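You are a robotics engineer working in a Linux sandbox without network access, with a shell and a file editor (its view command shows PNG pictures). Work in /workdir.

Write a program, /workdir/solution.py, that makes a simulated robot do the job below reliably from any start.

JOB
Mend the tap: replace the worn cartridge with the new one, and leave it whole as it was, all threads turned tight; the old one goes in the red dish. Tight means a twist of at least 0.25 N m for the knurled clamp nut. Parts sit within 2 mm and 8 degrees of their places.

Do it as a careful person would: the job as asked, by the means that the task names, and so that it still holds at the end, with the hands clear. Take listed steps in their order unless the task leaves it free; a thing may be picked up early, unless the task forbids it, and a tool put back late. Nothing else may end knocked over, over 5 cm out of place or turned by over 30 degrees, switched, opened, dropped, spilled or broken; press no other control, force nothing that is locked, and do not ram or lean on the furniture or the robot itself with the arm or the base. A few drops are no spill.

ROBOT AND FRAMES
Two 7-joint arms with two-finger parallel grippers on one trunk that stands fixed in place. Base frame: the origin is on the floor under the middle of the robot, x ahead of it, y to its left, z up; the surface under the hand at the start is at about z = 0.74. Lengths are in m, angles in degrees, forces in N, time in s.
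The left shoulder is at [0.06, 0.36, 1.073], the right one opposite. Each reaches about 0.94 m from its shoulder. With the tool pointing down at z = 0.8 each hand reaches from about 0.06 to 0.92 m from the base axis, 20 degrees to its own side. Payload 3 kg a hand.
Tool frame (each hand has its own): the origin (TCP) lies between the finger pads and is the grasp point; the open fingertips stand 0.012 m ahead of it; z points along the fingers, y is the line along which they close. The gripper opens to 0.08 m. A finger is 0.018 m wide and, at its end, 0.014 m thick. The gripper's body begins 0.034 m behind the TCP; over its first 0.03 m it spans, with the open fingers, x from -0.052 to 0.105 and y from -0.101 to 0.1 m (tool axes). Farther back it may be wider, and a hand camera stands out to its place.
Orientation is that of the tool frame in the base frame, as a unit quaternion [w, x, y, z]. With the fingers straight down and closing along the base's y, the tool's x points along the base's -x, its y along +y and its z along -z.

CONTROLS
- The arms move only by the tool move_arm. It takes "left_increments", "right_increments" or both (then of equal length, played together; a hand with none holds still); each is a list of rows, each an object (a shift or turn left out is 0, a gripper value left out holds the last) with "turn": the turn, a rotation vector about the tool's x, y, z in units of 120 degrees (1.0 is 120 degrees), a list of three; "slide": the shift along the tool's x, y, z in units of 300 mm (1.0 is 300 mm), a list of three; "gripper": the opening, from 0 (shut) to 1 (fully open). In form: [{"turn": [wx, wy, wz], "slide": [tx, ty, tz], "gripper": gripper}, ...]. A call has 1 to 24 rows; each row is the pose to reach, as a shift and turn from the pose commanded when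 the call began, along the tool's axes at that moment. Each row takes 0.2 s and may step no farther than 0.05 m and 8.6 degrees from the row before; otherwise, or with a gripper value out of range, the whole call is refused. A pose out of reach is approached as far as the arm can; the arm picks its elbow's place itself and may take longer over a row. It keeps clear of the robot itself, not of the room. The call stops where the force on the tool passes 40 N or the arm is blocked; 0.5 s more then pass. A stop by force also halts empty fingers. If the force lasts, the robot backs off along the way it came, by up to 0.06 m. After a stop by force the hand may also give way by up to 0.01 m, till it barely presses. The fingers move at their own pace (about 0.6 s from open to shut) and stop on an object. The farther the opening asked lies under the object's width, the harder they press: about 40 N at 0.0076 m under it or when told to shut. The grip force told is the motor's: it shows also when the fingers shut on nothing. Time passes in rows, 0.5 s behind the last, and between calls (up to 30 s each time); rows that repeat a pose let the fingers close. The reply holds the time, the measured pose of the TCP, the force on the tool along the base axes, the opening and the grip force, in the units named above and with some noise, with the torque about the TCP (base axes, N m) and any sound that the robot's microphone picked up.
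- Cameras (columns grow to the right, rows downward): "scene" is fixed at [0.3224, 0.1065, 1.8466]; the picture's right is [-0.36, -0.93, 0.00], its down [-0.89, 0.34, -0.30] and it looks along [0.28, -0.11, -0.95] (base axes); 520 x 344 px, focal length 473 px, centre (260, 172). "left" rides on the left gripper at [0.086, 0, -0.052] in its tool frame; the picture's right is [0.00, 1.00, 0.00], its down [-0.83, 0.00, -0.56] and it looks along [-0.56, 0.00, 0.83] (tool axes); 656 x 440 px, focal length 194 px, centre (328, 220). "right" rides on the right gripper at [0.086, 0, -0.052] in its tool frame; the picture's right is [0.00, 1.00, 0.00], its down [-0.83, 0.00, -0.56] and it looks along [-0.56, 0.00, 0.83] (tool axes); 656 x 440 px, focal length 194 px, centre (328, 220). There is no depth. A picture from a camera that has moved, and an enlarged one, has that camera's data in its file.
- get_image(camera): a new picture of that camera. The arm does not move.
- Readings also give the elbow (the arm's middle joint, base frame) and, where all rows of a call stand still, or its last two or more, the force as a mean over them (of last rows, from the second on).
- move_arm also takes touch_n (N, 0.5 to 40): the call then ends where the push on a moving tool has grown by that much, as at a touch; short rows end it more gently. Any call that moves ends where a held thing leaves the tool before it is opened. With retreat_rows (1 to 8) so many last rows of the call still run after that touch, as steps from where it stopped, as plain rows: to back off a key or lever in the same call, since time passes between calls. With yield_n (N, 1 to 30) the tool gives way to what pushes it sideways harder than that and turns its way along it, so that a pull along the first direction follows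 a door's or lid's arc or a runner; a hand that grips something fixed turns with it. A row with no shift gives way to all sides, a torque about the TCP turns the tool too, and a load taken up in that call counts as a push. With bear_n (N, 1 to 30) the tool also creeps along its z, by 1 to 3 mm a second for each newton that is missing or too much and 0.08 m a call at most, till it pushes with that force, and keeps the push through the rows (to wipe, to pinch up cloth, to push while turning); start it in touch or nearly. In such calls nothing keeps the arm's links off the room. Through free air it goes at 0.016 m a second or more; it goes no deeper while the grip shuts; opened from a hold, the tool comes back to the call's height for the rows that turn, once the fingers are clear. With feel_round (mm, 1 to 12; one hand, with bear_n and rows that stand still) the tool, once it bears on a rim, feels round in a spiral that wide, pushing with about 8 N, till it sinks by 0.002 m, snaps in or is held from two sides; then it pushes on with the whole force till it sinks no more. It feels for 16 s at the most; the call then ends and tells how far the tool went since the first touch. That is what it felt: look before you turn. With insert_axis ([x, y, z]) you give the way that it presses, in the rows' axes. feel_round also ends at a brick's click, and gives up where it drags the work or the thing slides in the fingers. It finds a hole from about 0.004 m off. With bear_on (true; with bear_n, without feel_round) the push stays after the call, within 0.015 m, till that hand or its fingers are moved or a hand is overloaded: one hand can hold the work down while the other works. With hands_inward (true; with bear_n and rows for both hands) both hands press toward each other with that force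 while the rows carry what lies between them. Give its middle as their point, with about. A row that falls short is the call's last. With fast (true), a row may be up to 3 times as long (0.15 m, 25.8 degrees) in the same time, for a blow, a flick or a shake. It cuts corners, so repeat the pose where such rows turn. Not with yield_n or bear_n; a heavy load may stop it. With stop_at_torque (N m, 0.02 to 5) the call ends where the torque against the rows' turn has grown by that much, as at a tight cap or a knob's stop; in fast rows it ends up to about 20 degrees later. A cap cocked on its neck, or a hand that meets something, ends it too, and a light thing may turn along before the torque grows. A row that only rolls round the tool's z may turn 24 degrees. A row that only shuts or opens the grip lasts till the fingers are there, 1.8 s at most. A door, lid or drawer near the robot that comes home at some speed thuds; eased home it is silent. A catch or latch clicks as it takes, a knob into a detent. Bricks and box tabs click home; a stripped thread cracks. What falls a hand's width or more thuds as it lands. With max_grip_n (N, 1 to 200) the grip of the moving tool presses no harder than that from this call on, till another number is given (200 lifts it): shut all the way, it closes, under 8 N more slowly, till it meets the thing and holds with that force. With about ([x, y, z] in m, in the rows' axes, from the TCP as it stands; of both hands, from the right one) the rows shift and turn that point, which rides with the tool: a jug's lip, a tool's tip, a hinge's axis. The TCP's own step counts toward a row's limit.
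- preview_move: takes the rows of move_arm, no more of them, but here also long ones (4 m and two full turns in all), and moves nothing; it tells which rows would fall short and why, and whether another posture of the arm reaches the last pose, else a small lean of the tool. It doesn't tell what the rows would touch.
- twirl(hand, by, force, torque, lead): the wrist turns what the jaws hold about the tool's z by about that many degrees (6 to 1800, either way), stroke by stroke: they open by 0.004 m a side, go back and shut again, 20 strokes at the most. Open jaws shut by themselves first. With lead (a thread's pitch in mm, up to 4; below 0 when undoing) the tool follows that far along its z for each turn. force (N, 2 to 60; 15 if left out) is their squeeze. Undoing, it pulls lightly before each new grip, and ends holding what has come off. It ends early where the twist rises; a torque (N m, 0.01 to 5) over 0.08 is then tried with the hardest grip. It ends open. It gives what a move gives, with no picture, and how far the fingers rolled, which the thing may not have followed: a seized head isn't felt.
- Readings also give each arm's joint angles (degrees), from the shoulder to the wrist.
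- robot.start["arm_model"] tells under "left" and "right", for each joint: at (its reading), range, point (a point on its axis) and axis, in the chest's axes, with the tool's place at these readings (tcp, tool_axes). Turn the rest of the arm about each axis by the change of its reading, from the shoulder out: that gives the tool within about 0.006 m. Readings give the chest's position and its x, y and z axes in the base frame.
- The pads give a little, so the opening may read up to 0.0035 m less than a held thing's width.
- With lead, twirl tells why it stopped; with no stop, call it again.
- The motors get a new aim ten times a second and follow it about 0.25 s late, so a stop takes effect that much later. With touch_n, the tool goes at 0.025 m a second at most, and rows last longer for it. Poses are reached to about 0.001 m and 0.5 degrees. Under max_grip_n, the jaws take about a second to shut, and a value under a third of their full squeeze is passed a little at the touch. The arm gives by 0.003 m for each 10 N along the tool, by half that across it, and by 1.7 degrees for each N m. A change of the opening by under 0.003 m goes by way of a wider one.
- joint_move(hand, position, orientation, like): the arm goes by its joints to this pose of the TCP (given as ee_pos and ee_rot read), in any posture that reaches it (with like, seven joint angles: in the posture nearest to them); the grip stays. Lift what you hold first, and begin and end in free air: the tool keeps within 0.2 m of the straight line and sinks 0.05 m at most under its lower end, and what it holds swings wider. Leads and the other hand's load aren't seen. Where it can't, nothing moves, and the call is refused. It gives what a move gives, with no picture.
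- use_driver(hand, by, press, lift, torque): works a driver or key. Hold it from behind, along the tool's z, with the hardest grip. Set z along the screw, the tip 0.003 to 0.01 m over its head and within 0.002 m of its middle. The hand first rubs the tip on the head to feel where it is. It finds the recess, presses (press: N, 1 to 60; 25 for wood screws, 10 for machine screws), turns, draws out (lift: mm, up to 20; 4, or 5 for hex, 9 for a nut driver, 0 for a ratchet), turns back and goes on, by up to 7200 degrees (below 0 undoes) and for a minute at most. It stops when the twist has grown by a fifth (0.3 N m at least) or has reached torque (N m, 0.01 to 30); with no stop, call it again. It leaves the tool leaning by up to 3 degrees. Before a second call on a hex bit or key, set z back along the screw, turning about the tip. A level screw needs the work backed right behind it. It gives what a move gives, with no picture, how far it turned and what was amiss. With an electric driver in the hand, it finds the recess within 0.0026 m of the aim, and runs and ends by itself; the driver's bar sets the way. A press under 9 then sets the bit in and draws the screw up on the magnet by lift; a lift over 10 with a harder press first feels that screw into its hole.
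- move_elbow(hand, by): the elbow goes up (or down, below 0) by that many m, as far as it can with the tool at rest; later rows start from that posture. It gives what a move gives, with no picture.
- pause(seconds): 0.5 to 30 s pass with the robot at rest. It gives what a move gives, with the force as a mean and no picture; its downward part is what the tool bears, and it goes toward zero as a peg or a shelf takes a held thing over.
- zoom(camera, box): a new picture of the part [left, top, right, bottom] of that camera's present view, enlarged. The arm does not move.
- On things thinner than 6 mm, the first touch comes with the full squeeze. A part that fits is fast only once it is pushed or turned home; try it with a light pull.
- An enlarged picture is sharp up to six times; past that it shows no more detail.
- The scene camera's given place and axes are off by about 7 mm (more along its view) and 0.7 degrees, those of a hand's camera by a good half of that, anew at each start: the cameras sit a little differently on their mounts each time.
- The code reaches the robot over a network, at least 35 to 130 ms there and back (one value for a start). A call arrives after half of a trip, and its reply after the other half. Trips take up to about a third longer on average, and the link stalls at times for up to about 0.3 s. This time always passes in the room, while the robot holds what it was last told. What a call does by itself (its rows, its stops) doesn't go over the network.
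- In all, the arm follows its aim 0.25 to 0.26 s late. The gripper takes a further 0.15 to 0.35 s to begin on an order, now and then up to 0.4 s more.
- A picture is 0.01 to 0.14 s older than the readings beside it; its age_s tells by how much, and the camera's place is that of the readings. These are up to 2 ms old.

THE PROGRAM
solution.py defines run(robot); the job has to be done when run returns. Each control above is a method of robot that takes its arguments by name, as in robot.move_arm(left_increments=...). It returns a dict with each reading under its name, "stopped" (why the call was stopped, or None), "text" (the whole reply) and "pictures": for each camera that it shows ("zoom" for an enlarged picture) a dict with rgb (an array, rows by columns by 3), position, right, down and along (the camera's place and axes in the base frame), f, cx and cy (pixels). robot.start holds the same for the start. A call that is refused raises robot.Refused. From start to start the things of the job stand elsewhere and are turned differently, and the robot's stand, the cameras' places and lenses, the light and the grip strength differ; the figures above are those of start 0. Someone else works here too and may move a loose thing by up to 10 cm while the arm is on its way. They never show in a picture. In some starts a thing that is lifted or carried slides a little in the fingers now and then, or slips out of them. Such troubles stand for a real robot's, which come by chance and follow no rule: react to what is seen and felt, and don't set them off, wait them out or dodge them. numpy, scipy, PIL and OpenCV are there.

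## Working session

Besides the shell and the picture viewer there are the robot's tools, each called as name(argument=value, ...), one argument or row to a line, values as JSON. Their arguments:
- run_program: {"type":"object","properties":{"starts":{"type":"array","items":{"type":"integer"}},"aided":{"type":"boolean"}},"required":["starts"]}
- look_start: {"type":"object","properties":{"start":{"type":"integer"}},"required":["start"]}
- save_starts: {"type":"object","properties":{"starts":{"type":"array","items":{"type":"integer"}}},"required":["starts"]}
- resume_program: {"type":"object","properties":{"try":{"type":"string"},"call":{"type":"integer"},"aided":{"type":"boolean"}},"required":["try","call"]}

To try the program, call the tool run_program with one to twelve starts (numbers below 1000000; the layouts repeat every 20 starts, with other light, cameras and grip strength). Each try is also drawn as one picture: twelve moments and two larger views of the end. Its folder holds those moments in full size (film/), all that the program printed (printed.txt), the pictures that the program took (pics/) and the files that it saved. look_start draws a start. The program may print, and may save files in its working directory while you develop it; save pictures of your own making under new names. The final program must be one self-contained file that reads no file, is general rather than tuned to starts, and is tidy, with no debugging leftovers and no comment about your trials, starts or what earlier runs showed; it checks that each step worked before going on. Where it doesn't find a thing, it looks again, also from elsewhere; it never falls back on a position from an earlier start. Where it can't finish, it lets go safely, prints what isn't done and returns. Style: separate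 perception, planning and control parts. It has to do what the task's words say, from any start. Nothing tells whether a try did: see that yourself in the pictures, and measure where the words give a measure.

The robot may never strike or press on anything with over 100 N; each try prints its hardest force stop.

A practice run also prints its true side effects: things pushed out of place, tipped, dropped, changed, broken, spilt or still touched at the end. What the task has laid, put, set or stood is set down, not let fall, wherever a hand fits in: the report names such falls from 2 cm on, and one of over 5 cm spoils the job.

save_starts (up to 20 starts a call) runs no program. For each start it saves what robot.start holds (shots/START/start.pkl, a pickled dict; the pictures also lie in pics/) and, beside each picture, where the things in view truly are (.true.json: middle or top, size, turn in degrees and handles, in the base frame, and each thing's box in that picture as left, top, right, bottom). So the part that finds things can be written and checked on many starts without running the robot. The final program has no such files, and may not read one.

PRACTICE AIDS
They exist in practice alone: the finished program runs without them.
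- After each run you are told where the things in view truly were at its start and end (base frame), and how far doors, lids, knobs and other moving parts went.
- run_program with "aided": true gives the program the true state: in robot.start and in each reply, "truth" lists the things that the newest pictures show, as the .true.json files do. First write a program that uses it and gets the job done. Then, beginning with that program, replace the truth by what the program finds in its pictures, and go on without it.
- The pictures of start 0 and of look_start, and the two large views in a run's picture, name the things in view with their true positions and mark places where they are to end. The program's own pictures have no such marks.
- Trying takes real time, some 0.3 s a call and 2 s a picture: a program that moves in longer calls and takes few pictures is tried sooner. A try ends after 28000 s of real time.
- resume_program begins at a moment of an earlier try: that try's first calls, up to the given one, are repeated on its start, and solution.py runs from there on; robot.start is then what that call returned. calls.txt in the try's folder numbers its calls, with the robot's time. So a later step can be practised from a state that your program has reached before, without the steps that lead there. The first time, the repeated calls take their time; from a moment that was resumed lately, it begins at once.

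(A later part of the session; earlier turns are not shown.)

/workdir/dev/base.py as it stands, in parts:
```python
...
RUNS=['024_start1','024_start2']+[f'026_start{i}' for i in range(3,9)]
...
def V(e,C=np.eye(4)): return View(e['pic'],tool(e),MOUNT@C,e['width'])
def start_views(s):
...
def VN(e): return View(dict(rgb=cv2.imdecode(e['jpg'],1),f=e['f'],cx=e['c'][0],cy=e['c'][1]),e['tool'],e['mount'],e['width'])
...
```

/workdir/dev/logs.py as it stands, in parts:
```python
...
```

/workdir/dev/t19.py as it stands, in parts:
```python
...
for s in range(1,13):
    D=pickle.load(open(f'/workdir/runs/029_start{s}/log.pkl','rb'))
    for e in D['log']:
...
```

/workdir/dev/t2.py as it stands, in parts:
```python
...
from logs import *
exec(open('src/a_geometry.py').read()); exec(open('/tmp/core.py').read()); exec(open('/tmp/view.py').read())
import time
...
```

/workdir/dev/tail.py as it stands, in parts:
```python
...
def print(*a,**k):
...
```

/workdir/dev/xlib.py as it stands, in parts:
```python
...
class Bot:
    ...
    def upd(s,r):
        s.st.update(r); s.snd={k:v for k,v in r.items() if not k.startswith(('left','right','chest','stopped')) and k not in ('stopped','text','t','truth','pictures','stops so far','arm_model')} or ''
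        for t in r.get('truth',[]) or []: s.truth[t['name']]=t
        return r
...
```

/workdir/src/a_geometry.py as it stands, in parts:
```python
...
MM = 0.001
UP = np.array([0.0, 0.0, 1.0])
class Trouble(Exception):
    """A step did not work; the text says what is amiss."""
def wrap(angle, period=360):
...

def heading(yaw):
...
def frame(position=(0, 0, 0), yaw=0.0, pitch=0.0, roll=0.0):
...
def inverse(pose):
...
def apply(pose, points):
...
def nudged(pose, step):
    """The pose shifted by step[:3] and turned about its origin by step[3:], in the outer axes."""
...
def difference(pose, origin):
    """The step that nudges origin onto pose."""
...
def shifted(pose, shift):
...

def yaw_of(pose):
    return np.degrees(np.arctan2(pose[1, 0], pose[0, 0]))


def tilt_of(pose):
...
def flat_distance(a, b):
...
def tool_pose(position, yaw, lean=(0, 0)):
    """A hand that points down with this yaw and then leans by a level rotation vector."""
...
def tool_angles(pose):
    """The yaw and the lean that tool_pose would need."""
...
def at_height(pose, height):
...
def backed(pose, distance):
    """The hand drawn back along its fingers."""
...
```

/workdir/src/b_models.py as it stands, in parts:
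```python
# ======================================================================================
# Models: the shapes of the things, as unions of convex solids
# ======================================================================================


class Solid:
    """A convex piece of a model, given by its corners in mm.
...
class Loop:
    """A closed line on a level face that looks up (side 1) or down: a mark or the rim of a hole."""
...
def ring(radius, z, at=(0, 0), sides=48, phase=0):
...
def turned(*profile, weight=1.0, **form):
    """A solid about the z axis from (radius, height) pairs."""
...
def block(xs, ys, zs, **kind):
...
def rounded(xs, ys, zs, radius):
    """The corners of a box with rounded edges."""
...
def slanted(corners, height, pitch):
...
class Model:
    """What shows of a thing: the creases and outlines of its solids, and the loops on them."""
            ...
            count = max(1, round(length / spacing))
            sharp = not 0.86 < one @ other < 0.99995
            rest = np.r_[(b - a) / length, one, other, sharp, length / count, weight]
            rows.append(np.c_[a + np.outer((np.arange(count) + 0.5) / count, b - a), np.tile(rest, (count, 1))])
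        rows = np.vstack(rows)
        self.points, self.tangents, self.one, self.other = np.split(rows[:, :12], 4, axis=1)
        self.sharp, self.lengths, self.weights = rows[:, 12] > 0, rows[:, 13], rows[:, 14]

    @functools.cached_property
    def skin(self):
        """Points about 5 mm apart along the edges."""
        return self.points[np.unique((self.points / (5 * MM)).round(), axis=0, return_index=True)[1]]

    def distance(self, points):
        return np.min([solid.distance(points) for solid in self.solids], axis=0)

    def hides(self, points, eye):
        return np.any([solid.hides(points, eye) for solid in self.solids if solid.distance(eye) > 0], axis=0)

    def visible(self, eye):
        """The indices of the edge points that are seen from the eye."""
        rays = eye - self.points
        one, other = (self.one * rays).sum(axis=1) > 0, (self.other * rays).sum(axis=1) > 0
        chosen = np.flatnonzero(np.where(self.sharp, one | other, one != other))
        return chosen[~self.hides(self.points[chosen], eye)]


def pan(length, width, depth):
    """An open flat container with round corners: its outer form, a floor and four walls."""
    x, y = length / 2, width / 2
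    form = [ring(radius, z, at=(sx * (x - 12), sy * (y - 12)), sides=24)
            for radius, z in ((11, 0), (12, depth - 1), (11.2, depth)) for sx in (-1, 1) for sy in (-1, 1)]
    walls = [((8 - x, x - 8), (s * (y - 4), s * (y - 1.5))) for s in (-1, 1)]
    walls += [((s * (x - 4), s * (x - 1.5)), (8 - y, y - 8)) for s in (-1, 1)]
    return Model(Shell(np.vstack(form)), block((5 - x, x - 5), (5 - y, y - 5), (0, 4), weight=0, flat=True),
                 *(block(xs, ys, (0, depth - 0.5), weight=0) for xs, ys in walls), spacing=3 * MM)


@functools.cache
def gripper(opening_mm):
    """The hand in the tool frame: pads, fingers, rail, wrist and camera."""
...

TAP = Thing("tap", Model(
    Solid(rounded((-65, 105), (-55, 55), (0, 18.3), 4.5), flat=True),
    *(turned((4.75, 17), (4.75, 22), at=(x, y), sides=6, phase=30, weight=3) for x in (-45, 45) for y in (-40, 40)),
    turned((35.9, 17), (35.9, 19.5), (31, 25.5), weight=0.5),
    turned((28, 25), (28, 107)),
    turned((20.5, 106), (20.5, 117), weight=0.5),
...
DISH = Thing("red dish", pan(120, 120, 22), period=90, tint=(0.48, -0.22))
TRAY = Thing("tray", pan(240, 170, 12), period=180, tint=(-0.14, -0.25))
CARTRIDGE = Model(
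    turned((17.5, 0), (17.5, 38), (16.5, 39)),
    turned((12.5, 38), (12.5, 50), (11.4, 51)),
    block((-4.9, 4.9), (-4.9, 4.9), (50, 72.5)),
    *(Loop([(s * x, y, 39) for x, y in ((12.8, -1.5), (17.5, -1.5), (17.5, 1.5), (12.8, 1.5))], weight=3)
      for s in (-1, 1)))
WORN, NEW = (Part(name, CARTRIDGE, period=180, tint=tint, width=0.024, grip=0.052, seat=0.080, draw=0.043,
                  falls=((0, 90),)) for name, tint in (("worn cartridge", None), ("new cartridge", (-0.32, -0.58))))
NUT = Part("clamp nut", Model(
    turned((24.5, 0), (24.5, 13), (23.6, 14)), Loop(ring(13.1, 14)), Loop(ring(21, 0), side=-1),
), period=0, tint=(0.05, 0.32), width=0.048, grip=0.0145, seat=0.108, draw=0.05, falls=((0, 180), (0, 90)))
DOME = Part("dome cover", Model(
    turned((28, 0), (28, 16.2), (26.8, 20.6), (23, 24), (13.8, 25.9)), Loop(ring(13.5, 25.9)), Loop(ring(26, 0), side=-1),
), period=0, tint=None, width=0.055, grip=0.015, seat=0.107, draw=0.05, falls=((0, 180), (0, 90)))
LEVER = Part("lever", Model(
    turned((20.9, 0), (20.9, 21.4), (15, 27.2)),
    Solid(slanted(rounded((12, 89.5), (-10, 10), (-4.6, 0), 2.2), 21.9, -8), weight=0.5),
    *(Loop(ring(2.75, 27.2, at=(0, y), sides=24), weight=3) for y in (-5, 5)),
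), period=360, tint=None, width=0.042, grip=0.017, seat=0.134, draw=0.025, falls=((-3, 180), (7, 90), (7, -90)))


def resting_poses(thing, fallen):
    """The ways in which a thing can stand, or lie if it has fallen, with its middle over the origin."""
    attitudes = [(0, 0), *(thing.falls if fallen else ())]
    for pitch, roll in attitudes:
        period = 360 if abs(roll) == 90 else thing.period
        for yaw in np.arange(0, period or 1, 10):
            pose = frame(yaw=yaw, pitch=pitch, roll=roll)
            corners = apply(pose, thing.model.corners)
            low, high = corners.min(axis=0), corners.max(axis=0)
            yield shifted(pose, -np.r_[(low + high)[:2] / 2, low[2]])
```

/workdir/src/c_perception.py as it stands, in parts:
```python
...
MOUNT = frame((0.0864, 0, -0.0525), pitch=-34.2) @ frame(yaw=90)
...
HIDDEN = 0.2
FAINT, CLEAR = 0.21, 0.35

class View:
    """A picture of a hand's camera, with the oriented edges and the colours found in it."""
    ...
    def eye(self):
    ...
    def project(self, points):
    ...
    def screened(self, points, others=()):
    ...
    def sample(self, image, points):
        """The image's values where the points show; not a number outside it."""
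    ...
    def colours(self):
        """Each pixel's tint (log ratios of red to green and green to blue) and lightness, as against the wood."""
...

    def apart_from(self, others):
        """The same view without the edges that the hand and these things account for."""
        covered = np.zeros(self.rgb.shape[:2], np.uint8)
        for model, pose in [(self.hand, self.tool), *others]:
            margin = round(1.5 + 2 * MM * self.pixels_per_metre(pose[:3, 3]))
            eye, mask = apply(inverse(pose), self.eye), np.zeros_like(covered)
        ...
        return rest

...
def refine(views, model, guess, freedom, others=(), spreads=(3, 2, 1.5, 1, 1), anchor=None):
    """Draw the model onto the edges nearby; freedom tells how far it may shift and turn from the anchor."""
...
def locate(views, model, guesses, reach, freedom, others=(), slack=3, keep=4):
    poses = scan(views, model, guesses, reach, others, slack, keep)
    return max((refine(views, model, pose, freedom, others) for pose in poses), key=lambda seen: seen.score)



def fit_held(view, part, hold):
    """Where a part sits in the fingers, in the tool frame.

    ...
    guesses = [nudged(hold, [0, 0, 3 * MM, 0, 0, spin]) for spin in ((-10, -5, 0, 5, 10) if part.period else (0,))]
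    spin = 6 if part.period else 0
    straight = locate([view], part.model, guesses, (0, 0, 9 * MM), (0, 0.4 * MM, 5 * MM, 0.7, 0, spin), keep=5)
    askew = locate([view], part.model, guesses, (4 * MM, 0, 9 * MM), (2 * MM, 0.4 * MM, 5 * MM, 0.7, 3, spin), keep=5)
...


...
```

View /workdir/pics/m.png

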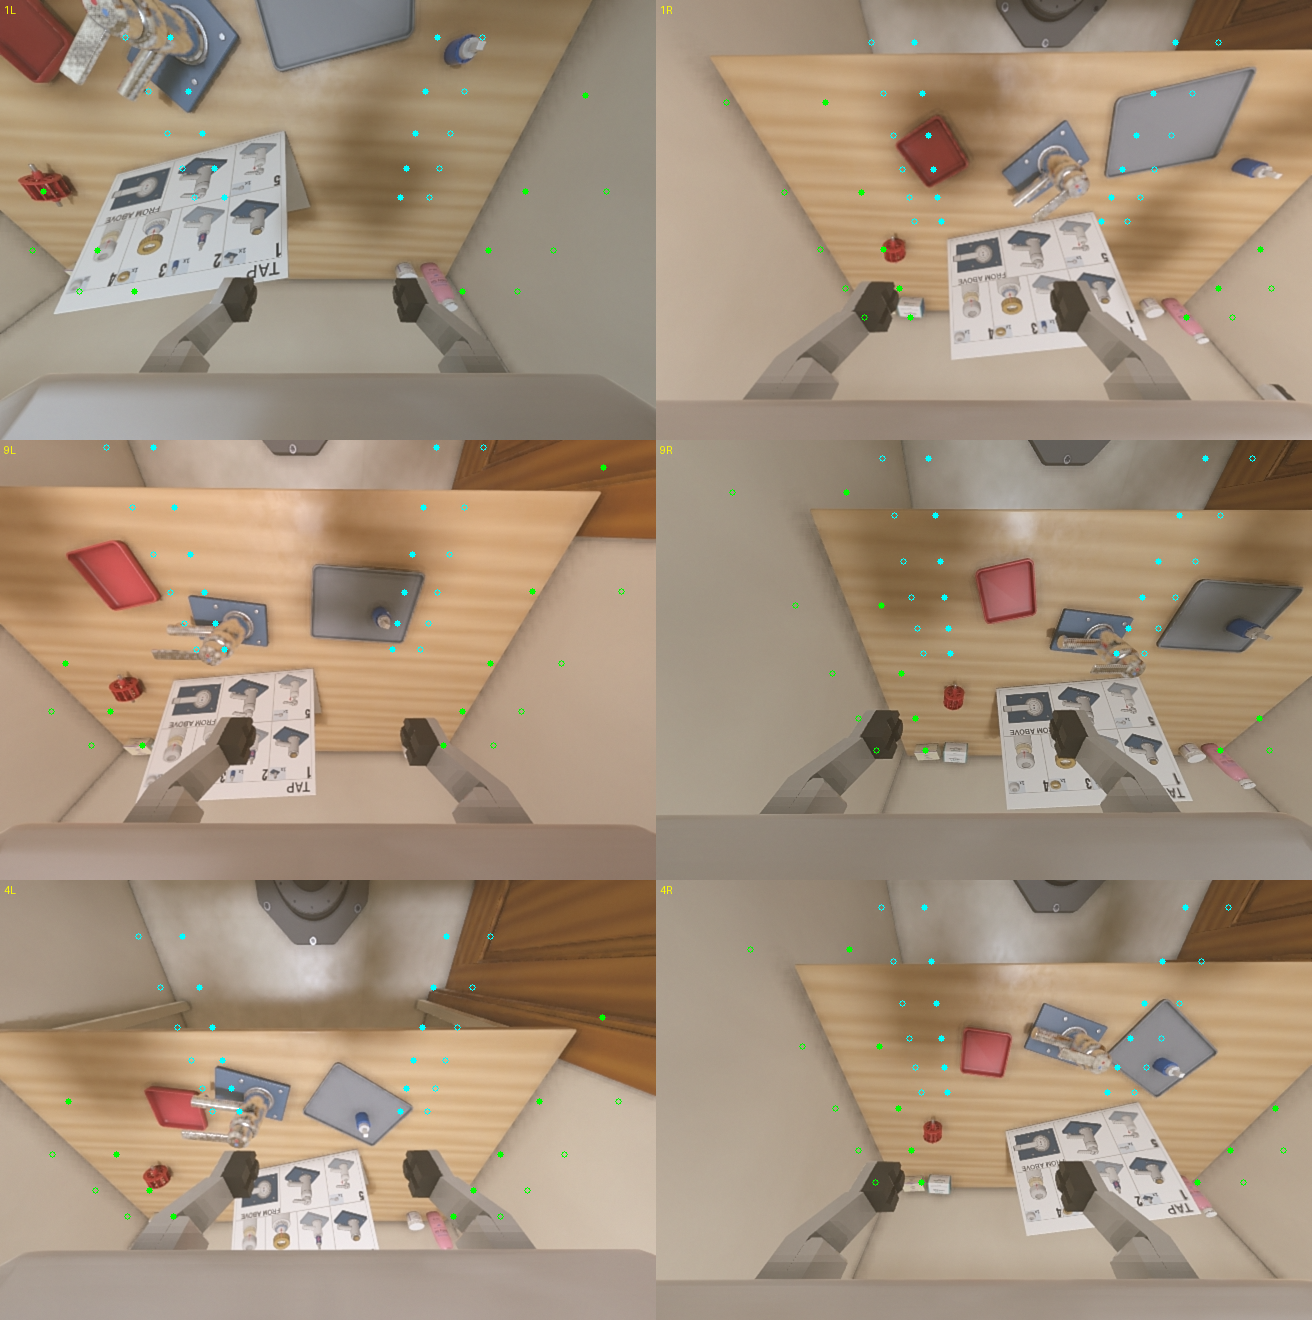

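```bash
cd /workdir && cp -r src src_v1 && python - <<'E'
p='src/a_geometry.py'; s=open(p).read()
s=s.replace('''def yaw_of(pose):''','''def swung(pose, point, turn):
    """The pose turned about a point by a rotation vector."""
    return shifted(nudged(frame(), [0, 0, 0, *turn]) @ shifted(pose, np.negative(point)), point)


def yaw_of(pose):''')
open(p,'w').write(s)

p='src/b_models.py'; s=open(p).read()
old=s[s.index('@functools.cache\ndef gripper'):s.index('TAP = Thing(')]
new='''@functools.cache
def gripper(opening_mm):
    """The hand in the tool frame: pads, fingers, rail, wrist and camera."""
    h = opening_mm / 2
    pads = [(h, 12), (h + 10, 12), (h, -10), (h + 16, -10)]
    links = [(h + 5, -10), (h + 16, -10), (h + 16, -34), (h + 28, -34)]
    fingers = [Solid([(x, side * y, z) for x in (-half, half) for y, z in outline])
               for outline, half in ((pads, 9.5), (links, 11)) for side in (-1, 1)]
    rail = Solid([(s * x, y, z) for s in (-1, 1) for y in (-102, 102) for x, z in ((20, -34), (32, -70), (32, -110))])
    wrist = turned((53, -60), (56, -300), sides=8)
    return Model(*fingers, rail, wrist, block((62, 107), (-20, 20), (-78, -34)), spacing=5 * MM)


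@dataclass(frozen=True, eq=False)
class Thing:
    name: str
    model: Model
    period: float  # the turn after which it looks the same; 0 if it is round
    tint: tuple | None  # its colour as against the table's wood, if it has one of its own


@dataclass(frozen=True, eq=False)
class Part(Thing):
    width: float  # across the place where it is gripped
    grip: float  # the height of that place over its foot
    seat: float  # the height of its foot on the tap, over the table
    draw: float  # how far it rises till it is free of the tap
    falls: tuple  # pitch and roll of the ways it can lie, besides upright
    spots: tuple  # where to take it when it has fallen: a point, the width there, the way across (None if round)


'''
s=s.replace(old,new)
old=s[s.index('WORN, NEW = ('):s.index('def resting_poses')]
new='''WORN, NEW = (Part(name, CARTRIDGE, period=180, tint=tint, width=0.024, grip=0.052, seat=0.080, draw=0.043,
                  falls=((0, 90), (45, 90)), spots=(((0, 0, 0.017), 0.035, None),))
             for name, tint in (("worn cartridge", None), ("new cartridge", (-0.32, -0.58))))
NUT = Part("clamp nut", Model(
    turned((24.5, 0), (24.5, 13), (23.6, 14)),
    Loop(ring(13.1, 14)), Loop(ring(21, 0), side=-1),
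), period=0, tint=(0.05, 0.32), width=0.048, grip=0.0145, seat=0.108, draw=0.05,
    falls=((0, 180), (0, 90)), spots=(((0, 0, 0.007), 0.048, None),))
DOME = Part("dome cover", Model(
    turned((28, 0), (28, 16.2), (26.8, 20.6), (23, 24), (13.8, 25.9)),
    Loop(ring(13.5, 25.9)), Loop(ring(26, 0), side=-1),
), period=0, tint=None, width=0.055, grip=0.015, seat=0.107, draw=0.05,
    falls=((0, 180), (0, 90)), spots=(((0, 0, 0.008), 0.055, None),))
LEVER = Part("lever", Model(
    turned((20.9, 0), (20.9, 21.4), (15, 27.2)),
    Solid(slanted(rounded((12, 89.5), (-10, 10), (-4.6, 0), 2.2), 21.9, -8), weight=0.5),
    *(Loop(ring(2.75, 27.2, at=(0, y), sides=24), weight=3) for y in (-5, 5)),
), period=360, tint=None, width=0.042, grip=0.017, seat=0.134, draw=0.025,
    falls=((-3, 180), (7, 90), (7, -90)),
    spots=(((0, 0, 0.009), 0.042, None), ((0.07, 0, 0.0295), 0.0046, (-0.139, 0, 0.99))))


def grounded(model, pose):
    """The pose shifted so that the model rests on the plane z = 0, with its middle over the origin."""
    corners = apply(pose, model.corners)
    low, high = corners.min(axis=0), corners.max(axis=0)
    return shifted(pose, -np.r_[(low + high)[:2] / 2, low[2]])


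'''
s=s.replace(old,new)
old=s[s.index('def resting_poses'):]
new='''def resting_poses(thing, fallen):
    """The ways in which a thing can stand, or lie if it has fallen."""
    for pitch, roll in [(0, 0), *(thing.falls if fallen else ())]:
        period = 360 if abs(roll) == 90 else thing.period
        for yaw in np.arange(0, period or 1, 10):
            yield grounded(thing.model, frame(yaw=yaw, pitch=pitch, roll=roll))


'''
s=s.replace(old,new)
open(p,'w').write(s)

p='src/c_perception.py'; s=open(p).read()
s=s.replace("FAINT, CLEAR = 0.21, 0.35","FAINT, CLEAR = 0.19, 0.3")
s=s.replace("    return max((refine(views, model, pose, freedom, others) for pose in poses), key=lambda seen: seen.score)\n\n\n\n","    return max((refine(views, model, pose, freedom, others) for pose in poses), key=lambda seen: seen.score)\n\n\n")
s=s.replace("    spin = 6 if part.period else 0\n","    spin = 6 if part.period else 1\n")
s=s.replace('''    def apart_from(self, others):
        """The same view without the edges that the hand and these things account for."""
        covered = np.zeros(self.rgb.shape[:2], np.uint8)
''','''    def apart_from(self, others, clutter=()):
        """The same view without the edges that the hand, these things and these points account for."""
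        covered = np.zeros(self.rgb.shape[:2], np.uint8)
        for pixel in self.project(clutter).clip(-2e4, 2e4).round().astype(int) if len(clutter) else ():
            cv2.circle(covered, tuple(map(int, pixel)), 4, 1, cv2.FILLED)
''')
s=s.replace("# ======================================================================================\n\n\nMOUNT","# ======================================================================================\n\nMOUNT")
s=s.rstrip('\n')+'\n\n\n'
open(p,'w').write(s)
E
cat > src/d_scene.py <<'E'
# ======================================================================================
# Perception: what is known of the things on the table
# ======================================================================================

CELL = 0.01
CELLS = np.stack(np.meshgrid(np.arange(0.25, 1.15, CELL), np.arange(-0.8, 0.8, CELL), indexing="ij"), axis=-1)
SEATED = 1.5 * MM


def cells_at(height):
    return np.dstack([CELLS, np.full(CELLS.shape[:2], height)])


def cell_of(points):
    return np.clip(np.round((points[..., :2] - CELLS[0, 0]) / CELL), 0, np.array(CELLS.shape[:2]) - 1).astype(int)


class Scene:
    """The last seen poses of the things, the parts that sit on the tap, and the rest of the table."""

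    def __init__(self):
        self.height, self.walls = 0.74, (-0.5, 0.5)
        self.loose, self.mounted = {}, [WORN, NUT, DOME, LEVER]
        self.top = np.ones(CELLS.shape[:2], bool)
        self.bare = self.top.copy()
        self.clutter = np.zeros((0, 3))

    def seat(self, part):
        return shifted(self.loose[TAP], part.seat * UP)

    def pose(self, thing):
        return self.seat(thing) if thing in self.mounted else self.loose.get(thing)

    def forget(self, thing):
        self.loose.pop(thing, None)
        self.mounted = [part for part in self.mounted if part is not thing]

    def note(self, thing, pose):
        """Keep the pose, or that the thing is a part that sits on its seat."""
        self.forget(thing)
        if isinstance(thing, Part) and TAP in self.loose:
            offset = difference(pose, self.seat(thing))
            in_line = not thing.period or abs(wrap(offset[5], thing.period)) < 6
            if np.linalg.norm(offset[:3]) < 4 * MM and offset[2] < SEATED and tilt_of(pose) < 2.5 and in_line:
                self.mounted.append(thing)
                return
        self.loose[thing] = pose

    def others(self, *left_out):
        things = [*self.loose, *(self.mounted if TAP in self.loose else ())]
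        return [(thing.model, self.pose(thing)) for thing in things if thing not in left_out]

    def obstacles(self, *left_out):
        """Points on all that stands on the table."""
        return np.vstack([self.clutter, *(apply(pose, model.skin) for model, pose in self.others(*left_out))])

    def floor(self, point):
        """The height of what a thing would rest on at this point: the table, a pan or the tap's plate."""
        for thing, rise in ((TAP, 0.018), (DISH, 0.004), (TRAY, 0.004)):
            probe = [*point[:2], self.height + rise / 2]
            if thing in self.loose and thing.model.distance(apply(inverse(self.loose[thing]), probe)) < 0:
                return self.height + rise
        return self.height

    def on_tap(self, part):
        offset = self.pose(part)[:3, 3] - self.loose[TAP][:3, 3]
        return np.hypot(*offset[:2]) < 0.03 and offset[2] > 0.07

    def in_dish(self, part):
        corners = apply(inverse(self.loose[DISH]) @ self.pose(part), part.model.corners)
        return np.abs(corners[:, :2]).max() < DISH.model.size[0] / 2 and corners[:, 2].min() < 0.01

    def outline_table(self, views):
        """Find where the table's wood shows, how far the table extends, and the walls at its ends."""
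        cells = cells_at(self.height)
        wood = np.array([view.sample(view.table_wood, cells) == 1 for view in views])
        lit = np.array([view.sample(view.colours[1], cells) > -0.17 for view in views])
        rich = np.array([view.sample(view.colours[0].sum(axis=2), cells) > -0.07 for view in views])
        sure = ndimage.binary_opening((wood & lit & rich).any(axis=0), iterations=2)
        if sure.sum() * CELL ** 2 < 0.1:
            raise Trouble("the table is not seen")
        outline = cv2.convexHull(np.argwhere(sure.T).astype(np.int32))
        self.top = cv2.fillConvexPoly(np.zeros(sure.shape, np.uint8), outline, 1) > 0
        self.bare = wood.any(axis=0) & self.top
        depths = self.top.sum(axis=0)
        self.walls = CELLS[0, depths > depths.max() / 2, 1][[0, -1]]

    def carve_clutter(self, views):
        """Whatever else stands on the table reaches at most as high as no view shows wood behind it."""
        levels = np.stack([cells_at(self.height + rise) for rise in np.arange(0, 0.28, CELL)], axis=2)
        wood, strange = np.zeros(levels.shape[:3], bool), np.zeros(levels.shape[:2], bool)
        for view in views:
            seen = view.sample(view.table_wood, levels)
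            known = view.screened(cells_at(self.height + 2 * MM), self.others())
            wood |= seen == 1
            strange |= (seen[..., 0] == 0) & ~ndimage.binary_dilation(known, iterations=2)
        strange &= ndimage.binary_erosion(self.top, iterations=3) & ~wood[..., 0]
        standing = ndimage.binary_opening(strange, np.ones((4, 4)))
        self.clutter = levels[np.logical_and.accumulate(~wood, axis=2) & standing[..., None]]

    def hints(self, view, thing, tint, area):
        """The places in the area where the picture suggests the thing, the likeliest first."""
        points, known = cells_at(self.height + 0.015), self.others(thing)
        likeness = view.likeness(tint) if tint else view.apart_from(known, self.clutter).likeness(None)
        open_to_view = area & ndimage.binary_erosion(self.top) & ~view.screened(points, known)
        interest = np.nan_to_num(view.sample(likeness, points)) * open_to_view
        interest[tuple(cell_of(self.clutter).T)] = 0
        size = thing.model.size[:2].min()
        interest = ndimage.gaussian_filter(interest, size / 3 / CELL)
        while interest.max() > 0.002:
            place = CELLS[np.unravel_index(interest.argmax(), interest.shape)]
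            interest[np.abs(CELLS - place).max(axis=2) < 0.04 + size / 3] = 0
            yield np.r_[place, self.floor(place)]

    def fit_around(self, view, thing, place, reach, fallen):
        """The best fit of the thing as it might rest near the place."""
        others = self.others(thing)
        view = view.apart_from(others)
        guesses = [shifted(rest, place) for rest in resting_poses(thing, fallen)]
        freedom = (0.01, 0.01, 0, 0, 0, 6 if thing.period or fallen else 0)
        seen = locate([view], thing.model, guesses, (reach, reach, 0), freedom, others, slack=4, keep=6)
        step = self.floor(apply(seen.pose, thing.model.middle)) - place[2]
        if step:
            ray = seen.pose[:3, 3] - view.eye
            seen = refine([view], thing.model, shifted(seen.pose, ray * step / ray[2]), freedom, others)
        return seen

    def fit_again(self, views, thing, pose, load=()):
        """The fit of the thing close to this pose. A standing cartridge looks much alike after any turn."""
        turns = range(0, 180, 10) if thing.model is CARTRIDGE and tilt_of(pose) < 10 else (-7, 0, 7)
        guesses = [nudged(pose, [0, 0, 0, 0, 0, turn]) for turn in turns]
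        others = [*self.others(thing), *load]
        return locate(views, thing.model, guesses, (0.012, 0.012, 0), (4 * MM, 4 * MM, 0, 0, 0, 5), others, keep=6)

    def fit_on_tap(self, views, part, turns):
        """The fit of the part on its seat or stuck above it, turned by one of the turns."""
        guesses = [nudged(self.seat(part), [0, 0, part.draw / 2, 0, 0, turn]) for turn in turns]
        freedom = (0.8 * MM, 0.8 * MM, 5 * MM, 1, 1, 5 if part.period else 0)
        return locate(views, part.model, guesses, (MM, MM, part.draw / 2 + 3 * MM), freedom, self.others(part))

    def fit_askew(self, views, part, seen):
        """The sighting, or a tilted or raised pose near it if that fits the views clearly better."""
        tilts = [0 * UP, *(angle * heading(way) for angle in (14, 28) for way in range(0, 360, 45))]
        guesses = [swung(seen.pose, apply(seen.pose, part.model.middle), tilt) for tilt in tilts]
        freedom = (5 * MM, 5 * MM, 5 * MM, 8, 8, 8)
        askew = locate(views, part.model, guesses, (0.014,) * 3, freedom, self.others(part), slack=6, keep=6)
        return askew if askew.score > seen.score + 0.04 else seen


E
cat > src/e_planning.py <<'E'
# ======================================================================================
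# Planning: which hand takes a part how, and where it sets it down
# ======================================================================================

SIDES = {"left": 1, "right": -1}
OTHER = {"left": "right", "right": "left"}
ARM_LENGTH = 0.705
WRIST_RANGE = 145
TRAVEL_HEIGHT = 0.225
ROOM = 0.02


def shoulder(side):
    return np.array([0.06, 0.36 * SIDES[side], 1.073])


def easy_yaw(side, position):
    """The hand's yaw at this position with its wrist in the middle of its range."""
    x, y, _ = position - shoulder(side)
    return np.degrees(np.arctan2(y, x)) - 45 * SIDES[side]


def stretch(side, tool):
    """How much of its length the arm needs to bring its wrist joint to where this pose wants it."""
    x, y, z = apply(inverse(backed(tool, 0.21)), shoulder(side))
    return np.hypot(np.hypot(x, y) - 0.088, z) / ARM_LENGTH


def within_reach(side, tool):
    """The pose, drawn towards the shoulder as far as is needed."""
    inward = (shoulder(side) - tool[:3, 3]) * [1, 1, 0]
    poses = (shifted(tool, share * inward) for share in np.arange(0, 1, 0.005))
    return next((pose for pose in poses if stretch(side, pose) <= 1), tool)


def strain(side, tool):
    """How awkward the pose is for the arm; infinite where it cannot get there."""
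    length = stretch(side, tool)
    wrist = abs(wrap(tool_angles(tool)[0] - easy_yaw(side, tool[:3, 3]))) / WRIST_RANGE
    return np.inf if max(length, wrist) > 1 else length ** 4 + 0.5 * wrist ** 2


def natural_joints(arm, side, tool):
    """The joint angles that reach the pose with the elbow straight up, clear of the walls; None if there are none."""
    home = frame(arm["tcp"])
    home[:3, :3] = np.transpose(arm["tool_axes"])
    goal = shifted(tool, arm["point"][0] - shoulder(side))

    def miss(free):
        pose = home
        for point, axis, turn in reversed([*zip(arm["point"], arm["axis"], np.insert(free, 2, 0) - arm["at"])]):
            pose = swung(pose, point, turn * np.array(axis))
        return difference(pose, goal) / [MM, MM, MM, 0.3, 0.3, 0.3]

    yaw = easy_yaw(side, tool[:3, 3])
    wrist = np.clip(SIDES[side] * wrap(tool_angles(tool)[0] - yaw), -WRIST_RANGE, WRIST_RANGE) - 45
    guess = [-SIDES[side] * yaw - 45, 15, 110, 0, 60, wrist]
    found = least_squares(miss, guess, bounds=np.delete(arm["range"], 2, axis=0).T + [[4], [-4]], max_nfev=25)
    return np.insert(found.x, 2, 0) if found.cost < 1 else None


@dataclass(frozen=True, eq=False)
class Grip:
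    """The hand's pose in a part's frame, and the part's width between the fingers."""

    pose: np.ndarray
    width: float

    @property
    def opening(self):
        return min(self.width + 0.03, 0.08)

    @property
    def open_hand(self):
        return gripper(round(self.opening / MM))

    def passes(self, part):
        """Whether the fingers are clear of the rest of the part as they close."""
        return gripper(round(self.width / MM) + 4).distance(apply(inverse(self.pose), part.model.skin)).min() > 0


def is_plain(hold, slack=8):
    """Whether the hand holds the part from above its top, as fitting it needs."""
    return tilt_of(hold) > 180 - slack


def top_grips(part, leans=(0,)):
    """Grips from above the part's top, each with its cost."""
    for spin, lean in itertools.product(range(0, 360, 15), leans):
        grip = Grip(backed(frame(part.grip * UP, spin, pitch=180 + lean), 4 * MM if lean else 0), part.width)
        if grip.passes(part):
            yield abs(wrap(spin, 180)) / 90 * {0: 0, 180: 0.3, 360: 1}[part.period] + (3 if lean else 0), grip


def fallen_grips(part, pose):
    """Grips from straight above on a part that lies on its side or its head, each with its cost."""
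    floor = apply(pose, part.model.corners)[:, 2].min()
    for (point, width, across), spin in itertools.product(part.spots, range(0, 360, 15)):
        closing = pose[:3, :3] @ (heading(spin) if across is None else np.multiply(across, 1 - spin / 90))
        if abs(closing[2]) < 0.26 and (across is None or spin % 180 == 0):
            tool = tool_pose(apply(pose, point), np.degrees(np.arctan2(closing[1], closing[0])) - 90)
            grip = Grip(inverse(pose) @ at_height(tool, max(tool[2, 3], floor + 0.0145)), width)
            if grip.passes(part):
                yield 5 * abs(closing[2]) + min(cost for cost, _ in second_grips(part, grip)), grip


def second_grips(part, held):
    """Grips for the other hand on a part that is held already, with costs for coming close to the first hand."""
    for cost, grip in top_grips(part):
        ways = [(inverse(backed(grip.pose, back)) @ backed(held.pose, away), grip.open_hand, held.open_hand)
                for back, away in ((0, 0), (0.025, 0), (0, 0.025))]
        gap = min(min(one.distance(apply(way, other.skin)).min(), other.distance(apply(inverse(way), one.skin)).min())
                  for way, one, other in ways)
        yield cost + (3 * max(0, 1 - gap / 0.015) if gap > 3 * MM else np.inf), grip


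def crowding(model, poses, obstacles):
    """By how much the model's solids lack room to the obstacles at the worst of these poses."""
    near = obstacles[flat_distance(obstacles, poses[0][:3, 3]) < 0.2]
    local = np.vstack([apply(inverse(pose), near) for pose in poses])
    return sum(max(0, 1 - solid.distance(local).min(initial=ROOM) / ROOM) ** 2 for solid in model.solids)


def wall_gap(scene, points):
    return np.minimum(points[..., 1] - scene.walls[0], scene.walls[1] - points[..., 1])


def hand_cost(scene, side, tool, hand, obstacles):
    """The cost of having this open hand come down to this pose."""
    cost, corners = strain(side, tool), apply(tool, hand.corners)
    gap = wall_gap(scene, corners).min()
    if np.isinf(cost) or corners[:, 2].min() < scene.height - MM or gap < 0:
        return np.inf
    cost += 6 * max(0, 1 - gap / 0.06) ** 2
    return cost + 6 * crowding(hand, [backed(tool, back) for back in (0, 0.04, 0.08)], obstacles)


def seatings(scene, part, side, hold):
    """The hand's poses that put the held part on its seat, each with its cost."""
    for turn in range(0, 360, part.period or 15):
        tool = scene.seat(part) @ frame(yaw=turn) @ inverse(hold)
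        yield strain(side, tool), tool


def cheapest(options, what):
    cost, *choice = min(options, key=lambda option: option[0], default=(np.inf,))
    if np.isinf(cost):
        raise Trouble(f"no hand can {what}")
    return choice


def plan_grip(scene, part, sides, onward):
    """The hand and its grip on the part; onward(side, hold) tells whether the hand could go on from there."""
    pose = scene.pose(part)
    obstacles = scene.obstacles(part, *([TAP, *scene.mounted] if scene.on_tap(part) else []))
    grips = top_grips(part, (0, -20, 20)) if tilt_of(pose) < 45 else fallen_grips(part, pose)
    options = []
    for (cost, grip), side in itertools.product(grips, sides):
        cost += hand_cost(scene, side, pose @ grip.pose, grip.open_hand, obstacles)
        if np.isfinite(cost):
            options.append((cost + (0 if onward(side, inverse(grip.pose)) else 3), side, grip))
    return cheapest(options, f"get hold of the {part.name}")


def plan_seating(scene, part, side, hold):
    return cheapest(seatings(scene, part, side, hold), f"bring the {part.name} to the tap")[0]


def plan_setting(scene, part, side, hold, grip, places):
    """The pose in which to set the held part down at the best of the places, given with their costs.

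    It is set upright if it is held from above, and else the way it lay."""
    rest = frame() if is_plain(hold, 45) else grounded(part.model, frame(pitch=180) @ hold)
    obstacles, options = scene.obstacles(part), []
    for (cost, place), yaw in itertools.product(places, range(0, 360, 20)):
        pose = frame(place, yaw) @ rest
        cost += hand_cost(scene, side, pose @ inverse(hold), grip.open_hand, obstacles)
        if np.isfinite(cost):
            overhang = not scene.top[tuple(cell_of(apply(pose, part.model.corners)).T)].all()
            options.append((cost + 6 * crowding(part.model, [pose], obstacles) + 3 * overhang, pose))
    return cheapest(options, f"set the {part.name} down")[0]


def parking_places(scene, part, sides, near):
    """The best few places on bare table that these hands reach: roomy, and away from tall things, edges and walls."""
    obstacles = scene.obstacles(part)
    low, tall = scene.bare.copy(), np.ones_like(scene.bare)
    low[tuple(cell_of(obstacles).T)] = False
    tall[tuple(cell_of(obstacles[obstacles[:, 2] > scene.height + 0.04]).T)] = False
    room, headroom, inland = (ndimage.distance_transform_edt(np.pad(free, 1))[1:-1, 1:-1] * CELL
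                              for free in (low, tall, scene.top))
    wants = [(12, 0.08 - room), (6, 0.16 - headroom), (8, 0.13 - inland), (8, 0.22 - wall_gap(scene, CELLS)),
             *((10, flat_distance(CELLS, shoulder(side)) - 0.67) for side in sides)]
    costs = flat_distance(CELLS, near) + sum(weight * np.maximum(lack, 0) for weight, lack in wants)
    costs[room < 0.045] = np.inf
    for _ in range(4):
        best = np.unravel_index(costs.argmin(), costs.shape)
        yield costs[best] * 3, np.r_[CELLS[best], scene.height]
        costs[flat_distance(CELLS, CELLS[best]) < 0.04] = np.inf


def plan_handover(scene, arms, part, side, hold, width):
    """The holding hand's pose, leaning towards the other hand above the table, and the other hand's grip."""
    middle = np.array([0.52, 0, scene.height + 0.33])
    options = []
    for cost, grip in second_grips(part, Grip(inverse(hold), width)):
        between = hold @ grip.pose
        lean = (-SIDES[side] * tilt_of(between) / 2, 0)
        for yaw in range(0, 360, 15):
            tool = tool_pose(middle, yaw, lean)
            mirrored = (tool @ between)[:3, 2] @ (tool[:3, 2] * [1, -1, 1])
            options.append((cost + strain(side, tool) + strain(OTHER[side], tool @ between) + 10 * (1 - mirrored),
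                            tool, grip))
    for cost, tool, grip in sorted(options, key=lambda option: option[0])[:12]:
        poses = ((side, tool), (OTHER[side], tool @ hold @ grip.pose))
        if cost < 10 and all(natural_joints(arms[arm], arm, pose) is not None for arm, pose in poses):
            return tool, grip
    raise Trouble(f"the {part.name} cannot be passed to the other hand")


def plan_route(scene, side, start, goal):
    """The poses that lead up, over the things on the table and to above the goal."""
    way = np.linspace(start[:3, 3], goal[:3, 3], 12)
    passed = scene.clutter[flat_distance(scene.clutter[:, None], way).min(axis=1) < 0.07]
    height = max(scene.height + TRAVEL_HEIGHT, passed[:, 2].max(initial=0) + 0.03)
    rise = [at_height(start, height)] if start[2, 3] < height - 0.005 else []
    return [within_reach(side, pose) for pose in (*rise, at_height(goal, max(height, goal[2, 3])))]


def calibration_poses(side, tap):
    """Poses that show the tap from all round, some leaning and some off to a side."""
    for turn, lean, ahead, aside in ((-110, 0, 0.04, 0.05), (-50, -24, 0.02, 0), (15, 20, -0.06, 0),
                                     (70, 0, -0.04, -0.05), (125, -22, 0, 0.03)):
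        yaw = easy_yaw(side, tap[:3, 3]) + turn
        position = tap[:3, 3] + ahead * heading(yaw) + aside * heading(yaw + 90) + 0.265 * UP
        yield within_reach(side, tool_pose(position, yaw, lean * heading(yaw - 90)[:2]))


def vantages(scene, side, place):
    """Poses that show a place from three sides, past whatever the hand holds."""
    for turn, aside in ((0, 0.08), (110, -0.08), (-110, 0.08)):
        yaw = easy_yaw(side, place) + turn
        position = np.r_[place[:2], scene.height + 0.29] + aside * heading(yaw + 90)
        position[:2] = np.clip(position[:2], [0.42, scene.walls[0] + 0.16], [np.inf, scene.walls[1] - 0.16])
        yield within_reach(side, tool_pose(position, yaw))


def nearest_side(place):
    return min(SIDES, key=lambda side: flat_distance(place, shoulder(side)))


def lookout(side, turn=0):
    return tool_pose((0.52, 0.25 * SIDES[side], 1.15), turn)


def lookouts(scene, side, place):
    """Hands, poses and areas for a search: round the place if one is given, then everywhere."""
    for pose in vantages(scene, side, place) if place is not None else ():
        yield side, pose, flat_distance(CELLS, place) < 0.25
    for turn, looker in itertools.product((0, 50, -50), (side, OTHER[side])):
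        yield looker, lookout(looker, turn), scene.top


def rest_pose(side):
    return tool_pose((0.5, 0.35 * SIDES[side], 1.3), 0)


E
cat > src/f_control.py <<'E'
# ======================================================================================
# Control: the arms, their fingers and their cameras
# ======================================================================================


class Link:
    """The robot's controls, its latest readings and what it has heard."""

    def __init__(self, robot):
        self.robot, self.readings, self.sounds = robot, dict(robot.start), ""
        self.arms = robot.start["arm_model"]

    def call(self, control, **arguments):
        try:
            reply = getattr(self.robot, control)(**arguments)
        except self.robot.Refused as refusal:
            raise Trouble(f"the robot refused {control} ({refusal})") from refusal
        self.readings.update(reply)
        self.sounds += reply.get("heard") or ""
        return reply


class Hand:
    """One arm. Its rows count from the pose last commanded, which aim keeps track of.

    While it holds a part, grip is how that was taken and hold is the part's pose in the tool frame."""

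    def __init__(self, link, side):
        self.link, self.side, self.mount = link, side, MOUNT
        self.part = self.grip = self.hold = None
        self.resync()

    def read(self, name):
        return self.link.readings[f"{self.side}_{name}"]

    @property
    def pose(self):
        pose = frame(self.read("ee_pos"))
        pose[:3, :3] = Rotation.from_quat(np.roll(self.read("ee_rot"), -1)).as_matrix()
        return pose

    @property
    def width(self):
        return self.read("gripper_width")

    def load(self):
        return [(self.part.model, self.pose @ self.hold)] if self.part else []

    def distance(self, pose):
        return np.linalg.norm(self.pose[:3, 3] - pose[:3, 3])

    def resync(self):
        self.aim, self.doubt = self.pose, 1.0

    def check_hold(self, reply):
        if self.part and ("left the tool" in (reply["stopped"] or "") or self.width < self.grip.width - 0.006):
            name = self.part.name
            self.release()
            raise Trouble(f"the {name} slipped out of the fingers")

    def play(self, poses, opening=None, **options):
        """Run through the poses in one call."""
        rows = []
        for pose in poses:
            step = difference(inverse(self.aim) @ pose, np.eye(4))
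            rows.append({"slide": list(step[:3] / 0.3), "turn": list(step[3:] / 120)})
            if opening is not None:
                rows[-1]["gripper"] = opening / 0.08
        reply = self.link.call("move_arm", **{f"{self.side}_increments": rows}, **options)
        self.doubt += (4 * np.linalg.norm(poses[-1][:3, 3] - self.aim[:3, 3])) ** 2
        self.aim = poses[-1]
        if reply["stopped"] or "bear_n" in options or self.distance(self.aim) > 0.008:
            self.resync()
        self.check_hold(reply)
        return reply

    def move(self, goal, step=0.045, **options):
        """Go straight to the goal and ease in; tells whether a touch ended the move."""
        yaw, lean = tool_angles(goal)
        middle = easy_yaw(self.side, goal[:3, 3])
        end = np.r_[goal[:3, 3], middle + wrap(yaw - middle), lean]
        while True:
            yaw, lean = tool_angles(self.aim)
            by_joint = easy_yaw(self.side, self.aim[:3, 3]) + SIDES[self.side] * (45 + self.read("joint angles")[6])
            start = np.r_[self.aim[:3, 3], by_joint + wrap(yaw - by_joint), lean]
            if flat_distance(end, start) < 0.1 and abs(wrap(end[3] - start[3])) < 30:
                end[3] = start[3] + wrap(end[3] - start[3])
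            change = end - start
            length = max(np.linalg.norm(change[:3]), np.linalg.norm(change[3:]) * step / 7.5, 1e-6)
            count = int(np.ceil(length / step))
            shares = [row / count for row in range(1, min(count, 19) + 1)]
            if count <= 19:
                easing = [1 - rest / length for rest in (0.02, 0.008, 0.002) if rest < 0.7 * length / count]
                shares[-1:] = [*easing, 1, 1]
            poses = [tool_pose(row[:3], row[3], row[4:]) for row in start + np.outer(shares, change)]
            reply = self.play(poses, **options)
            if reply["stopped"] and "touch_n" in options:
                return True
            if reply["stopped"] or self.distance(poses[-1]) > 0.015:
                raise Trouble(f"the {self.side} arm did not get to its goal")
            if count <= 19:
                self.correct_aim(length)
                return False

    def correct_aim(self, length):
        """Readings are noisy and sums of rows drift: after a free move, weigh one against the other."""
        if length > 0.0015 and np.linalg.norm(self.read("wrist_force")) < 2.5:
            gain = (self.doubt + 0.01) / (self.doubt + 1.01)
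            self.aim, self.doubt = nudged(self.aim, gain * difference(self.pose, self.aim)), gain

    def swing(self, goal):
        """Go by the joints, in free air, to the goal in the arm's natural posture."""
        joints = natural_joints(self.link.arms[self.side], self.side, goal)
        if joints is None:
            raise Trouble(f"the {self.side} arm has no good posture for its goal")
        orientation = np.roll(Rotation.from_matrix(goal[:3, :3]).as_quat(), 1)
        reply = self.link.call("joint_move", hand=self.side, position=goal[:3, 3].tolist(),
                               orientation=orientation.tolist(), like=joints.tolist())
        self.resync()
        self.check_hold(reply)
        if self.distance(goal) > 0.01:
            raise Trouble(f"the {self.side} arm did not get to its goal")

    def straighten(self):
        """Take back the swing that the elbow gathers as the hand goes about, if this pose allows it."""
        swung_out = abs(self.read("joint angles")[2]) > 15
        if swung_out and natural_joints(self.link.arms[self.side], self.side, self.aim) is not None:
            self.swing(self.aim)

    def set_fingers(self, opening):
        self.link.call("move_arm", **{f"{self.side}_increments": [{"gripper": max(opening, 0) / 0.08}]})

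    def grasp(self, part, grip, hold):
        """Close no further than a firm grip needs, so that the fingers catch nothing else if the part slips."""
        self.set_fingers(grip.width - 0.009)
        if abs(self.width - grip.width) > 0.004:
            self.set_fingers(grip.opening)
            raise Trouble(f"the fingers did not close on the {part.name}")
        self.part, self.grip, self.hold = part, grip, shifted(hold, [0, -(hold @ grip.pose)[1, 3], 0])

    def release(self):
        self.part = None
        self.set_fingers(self.grip.opening)

    def feel_in(self):
        """Press gently and feel round till what is held sinks into its place."""
        self.play([self.aim] * 3, bear_n=8, feel_round=3)

    def twirl(self, **arguments):
        """Turn what lies between the fingers; tells why that ended, if it ended early."""
        reply = self.link.call("twirl", hand=self.side, force=20, **arguments)
        self.resync()
        return reply["stopped"] or ""

    def look(self, point=None, size=None):
        """A picture of the hand's camera: whole, or enlarged to show so many m around the point."""
        if point is None:
            picture = self.link.call("get_image", camera=self.side)["pictures"][self.side]
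        else:
            whole = self.link.robot.start["pictures"][self.side]
            limits = np.array(whole["rgb"].shape[1::-1], float)
            x, y, depth = apply(inverse(self.pose @ self.mount), point)
            scale = whole["f"] / max(depth, 0.02)
            half = limits / 2 * np.clip(scale * size / limits[1], 1 / 6, 1)
            middle = np.clip([whole["cx"] + scale * x, whole["cy"] + scale * y], half, limits - half)
            box = [*map(float, middle - half), *map(float, middle + half)]
            picture = self.link.call("zoom", camera=self.side, box=box)["pictures"]["zoom"]
        return View(picture, self.pose, self.mount, self.width)

    def closeup(self, thing, pose, margin=0.03):
        return self.look(apply(pose, thing.model.middle), 0.8 * np.linalg.norm(thing.model.size) + margin)


E
cd dev; cat > t20.py <<'E'
from base import *
sets=[(r,[V(e) for e in load(r)[:2]]) for r in RUNS]+[(s,start_views(s)[0]) for s in (0,9,10,11,12,13,14,15,16,17,18,19)]
for s in range(1,13):
    D=pickle.load(open(f'/workdir/runs/029_start{s}/log.pkl','rb')); sets.append((f'029_{s}',[VN(e) for e in D['log'][:2]]))
for name,vs in sets:
    S=Scene(); S.outline_table(vs); print(name,S.walls,round(np.ptp(S.walls),2),'front',CELLS[S.top[:,80],80,0].min().round(2),end=' | ')
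d=pickle.load(open('/workdir/shots/0/start.pkl','rb'))
print()
for side in SIDES:
    for T in (rest_pose(side),lookout(side),tool_pose((.6,0,.96),100),tool_pose((.52,0,1.07),30,(-90*SIDES[side],0)),tool_pose((.52,0,1.07),-90,(-45*SIDES[side],0))):
        t=time.time(); print(side,natural_joints(d['arm_model'][side],side,T),round(time.time()-t,2))
for part in (NEW,NUT,DOME,LEVER):
    print(part.name,len(list(top_grips(part))),len(list(top_grips(part,(20,)))))
    for pitch,roll in part.falls:
        P=shifted(grounded(part.model,frame(yaw=30,pitch=pitch,roll=roll)),(.6,-.2,.74)); t=time.time(); g=list(fallen_grips(part,P)); t=time.time()-t
        c,gr=min(g,key=lambda o:o[0],default=(np.inf,None)); t1=time.time()
        try: tool,g2=plan_handover(Scene(),d['arm_model'],part,'right',inverse(gr.pose),gr.width); out=(tool_angles(tool),tool_angles(tool@inverse(gr.pose)@g2.pose),yaw_of(g2.pose@frame(pitch=180)))
        except Exception as e: out=repr(e)
        print('  ',pitch,roll,len(g),sum(np.isfinite(o[0]) for o in g),round(c,2),f'{t:.1f}s {time.time()-t1:.1f}s',str(out).replace('np.float64','').replace('array',''))
E
python t20.py
```

```text
024_start1 [-0.77  0.52] 1.29 front 0.33 | 024_start2 [-0.62  0.67] 1.29 front 0.43 | 026_start3 [-0.67  0.63] 1.3 front 0.37 | 026_start4 [-0.72  0.57] 1.29 front 0.43 | 026_start5 [-0.63  0.68] 1.31 front 0.32 | 026_start6 [-0.77  0.53] 1.3 front 0.48 | 026_start7 [-0.62  0.67] 1.29 front 0.43 | 026_start8 [-0.73  0.56] 1.29 front 0.43 | 0 [-0.68  0.62] 1.3 front 0.43 | 9 [-0.68  0.62] 1.3 front 0.43 | 10 [-0.71  0.57] 1.28 front 0.48 | 11 [-0.6   0.71] 1.31 front 0.42 | 12 [-0.62  0.67] 1.29 front 0.42 | 13 [-0.73  0.57] 1.3 front 0.37 | 14 [-0.6   0.72] 1.32 front 0.43 | 15 [-0.7   0.62] 1.32 front 0.43 | 16 [-0.57  0.74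] 1.31 front 0.35 | 17 [-0.73  0.57] 1.3 front 0.42 | 18 [-0.68  0.63] 1.31 front 0.37 | 19 [-0.63  0.68] 1.31 front 0.33 | 029_1 [-0.77  0.53] 1.3 front 0.33 | 029_2 [-0.62  0.67] 1.29 front 0.43 | 029_3 [-0.67  0.63] 1.3 front 0.37 | 029_4 [-0.72  0.57] 1.29 front 0.43 | 029_5 [-0.63  0.68] 1.31 front 0.32 | 029_6 [-0.77  0.53] 1.3 front 0.48 | 029_7 [-0.62  0.67] 1.29 front 0.43 | 029_8 [-0.73  0.57] 1.3 front 0.43 | 029_9 [-0.68  0.62] 1.3 front 0.42 | 029_10 [-0.71  0.57] 1.28 front 0.48 | 029_11 [-0.59  0.71] 1.3 front 0.42 | 029_12 [-0.62  0.67] 1.29 front 0.33 | 
left [  1.297 -19.094   0.    105.198   0.003  93.897   1.295] 0.04
left [ 13.443 -15.599   0.    123.941   0.002  71.658  13.441] 0.03
left None 0.03
left [ 20.693   6.995   0.    132.418 106.007  76.713 -21.299] 0.03
left [  31.06    -0.758    0.     127.294   59.914   44.432 -100.529] 0.03
right [  1.307 -19.091   0.    105.187   0.     93.904   1.299] 0.03
right [ 13.454 -15.593   0.    123.929   0.002  71.665  13.444] 0.03
right [ 33.695  23.824   0.    102.61    0.008  53.566 -66.319] 0.02
right [ 20.706   7.003   0.    132.402 106.009  76.708 -81.29 ] 0.03
right [ 31.072  -0.749   0.    127.278  59.914  44.435  79.479] 0.03
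new cartridge 24 24
   0 90 6 3 0.85 0.4s 0.2s (((89.99999999999999), ([45., -0.])), ((-75.00000000000001), ([-45.,   0.])), (105.00000000000001))
   45 90 6 3 0.7 0.4s 0.2s (((89.99999999999999), ([45., -0.])), ((-75.0), ([-45.,   0.])), (150.0))
clamp nut 24 24
   0 180 24 24 0.0 1.6s 0.2s (((105.00000000000001), ([90.,  0.])), ((-44.99999999999997), ([-90.,  -0.])), (150.0))
   0 90 6 0 inf 0.3s 0.1s Trouble('the clamp nut cannot be passed to the other hand')
dome cover 24 24
   0 180 24 24 0.0 1.4s 0.2s (((119.99999999999999), ([90.,  0.])), ((-59.99999999999996), ([-90.,  -0.])), (150.0))
   0 90 6 0 inf 0.3s 0.1s Trouble('the dome cover cannot be passed to the other hand')
lever 14 14
   -3 180 14 14 0.37 0.5s 0.1s (((45.0), ([88.5, -0. ])), ((-104.95854164110857), ([-94.5  ,  -0.003])), (165.0))
   7 90 6 0 inf 0.2s 0.1s Trouble('the lever cannot be passed to the other hand')
   7 -90 6 0 inf 0.2s 0.1s Trouble('the lever cannot be passed to the other hand')
```

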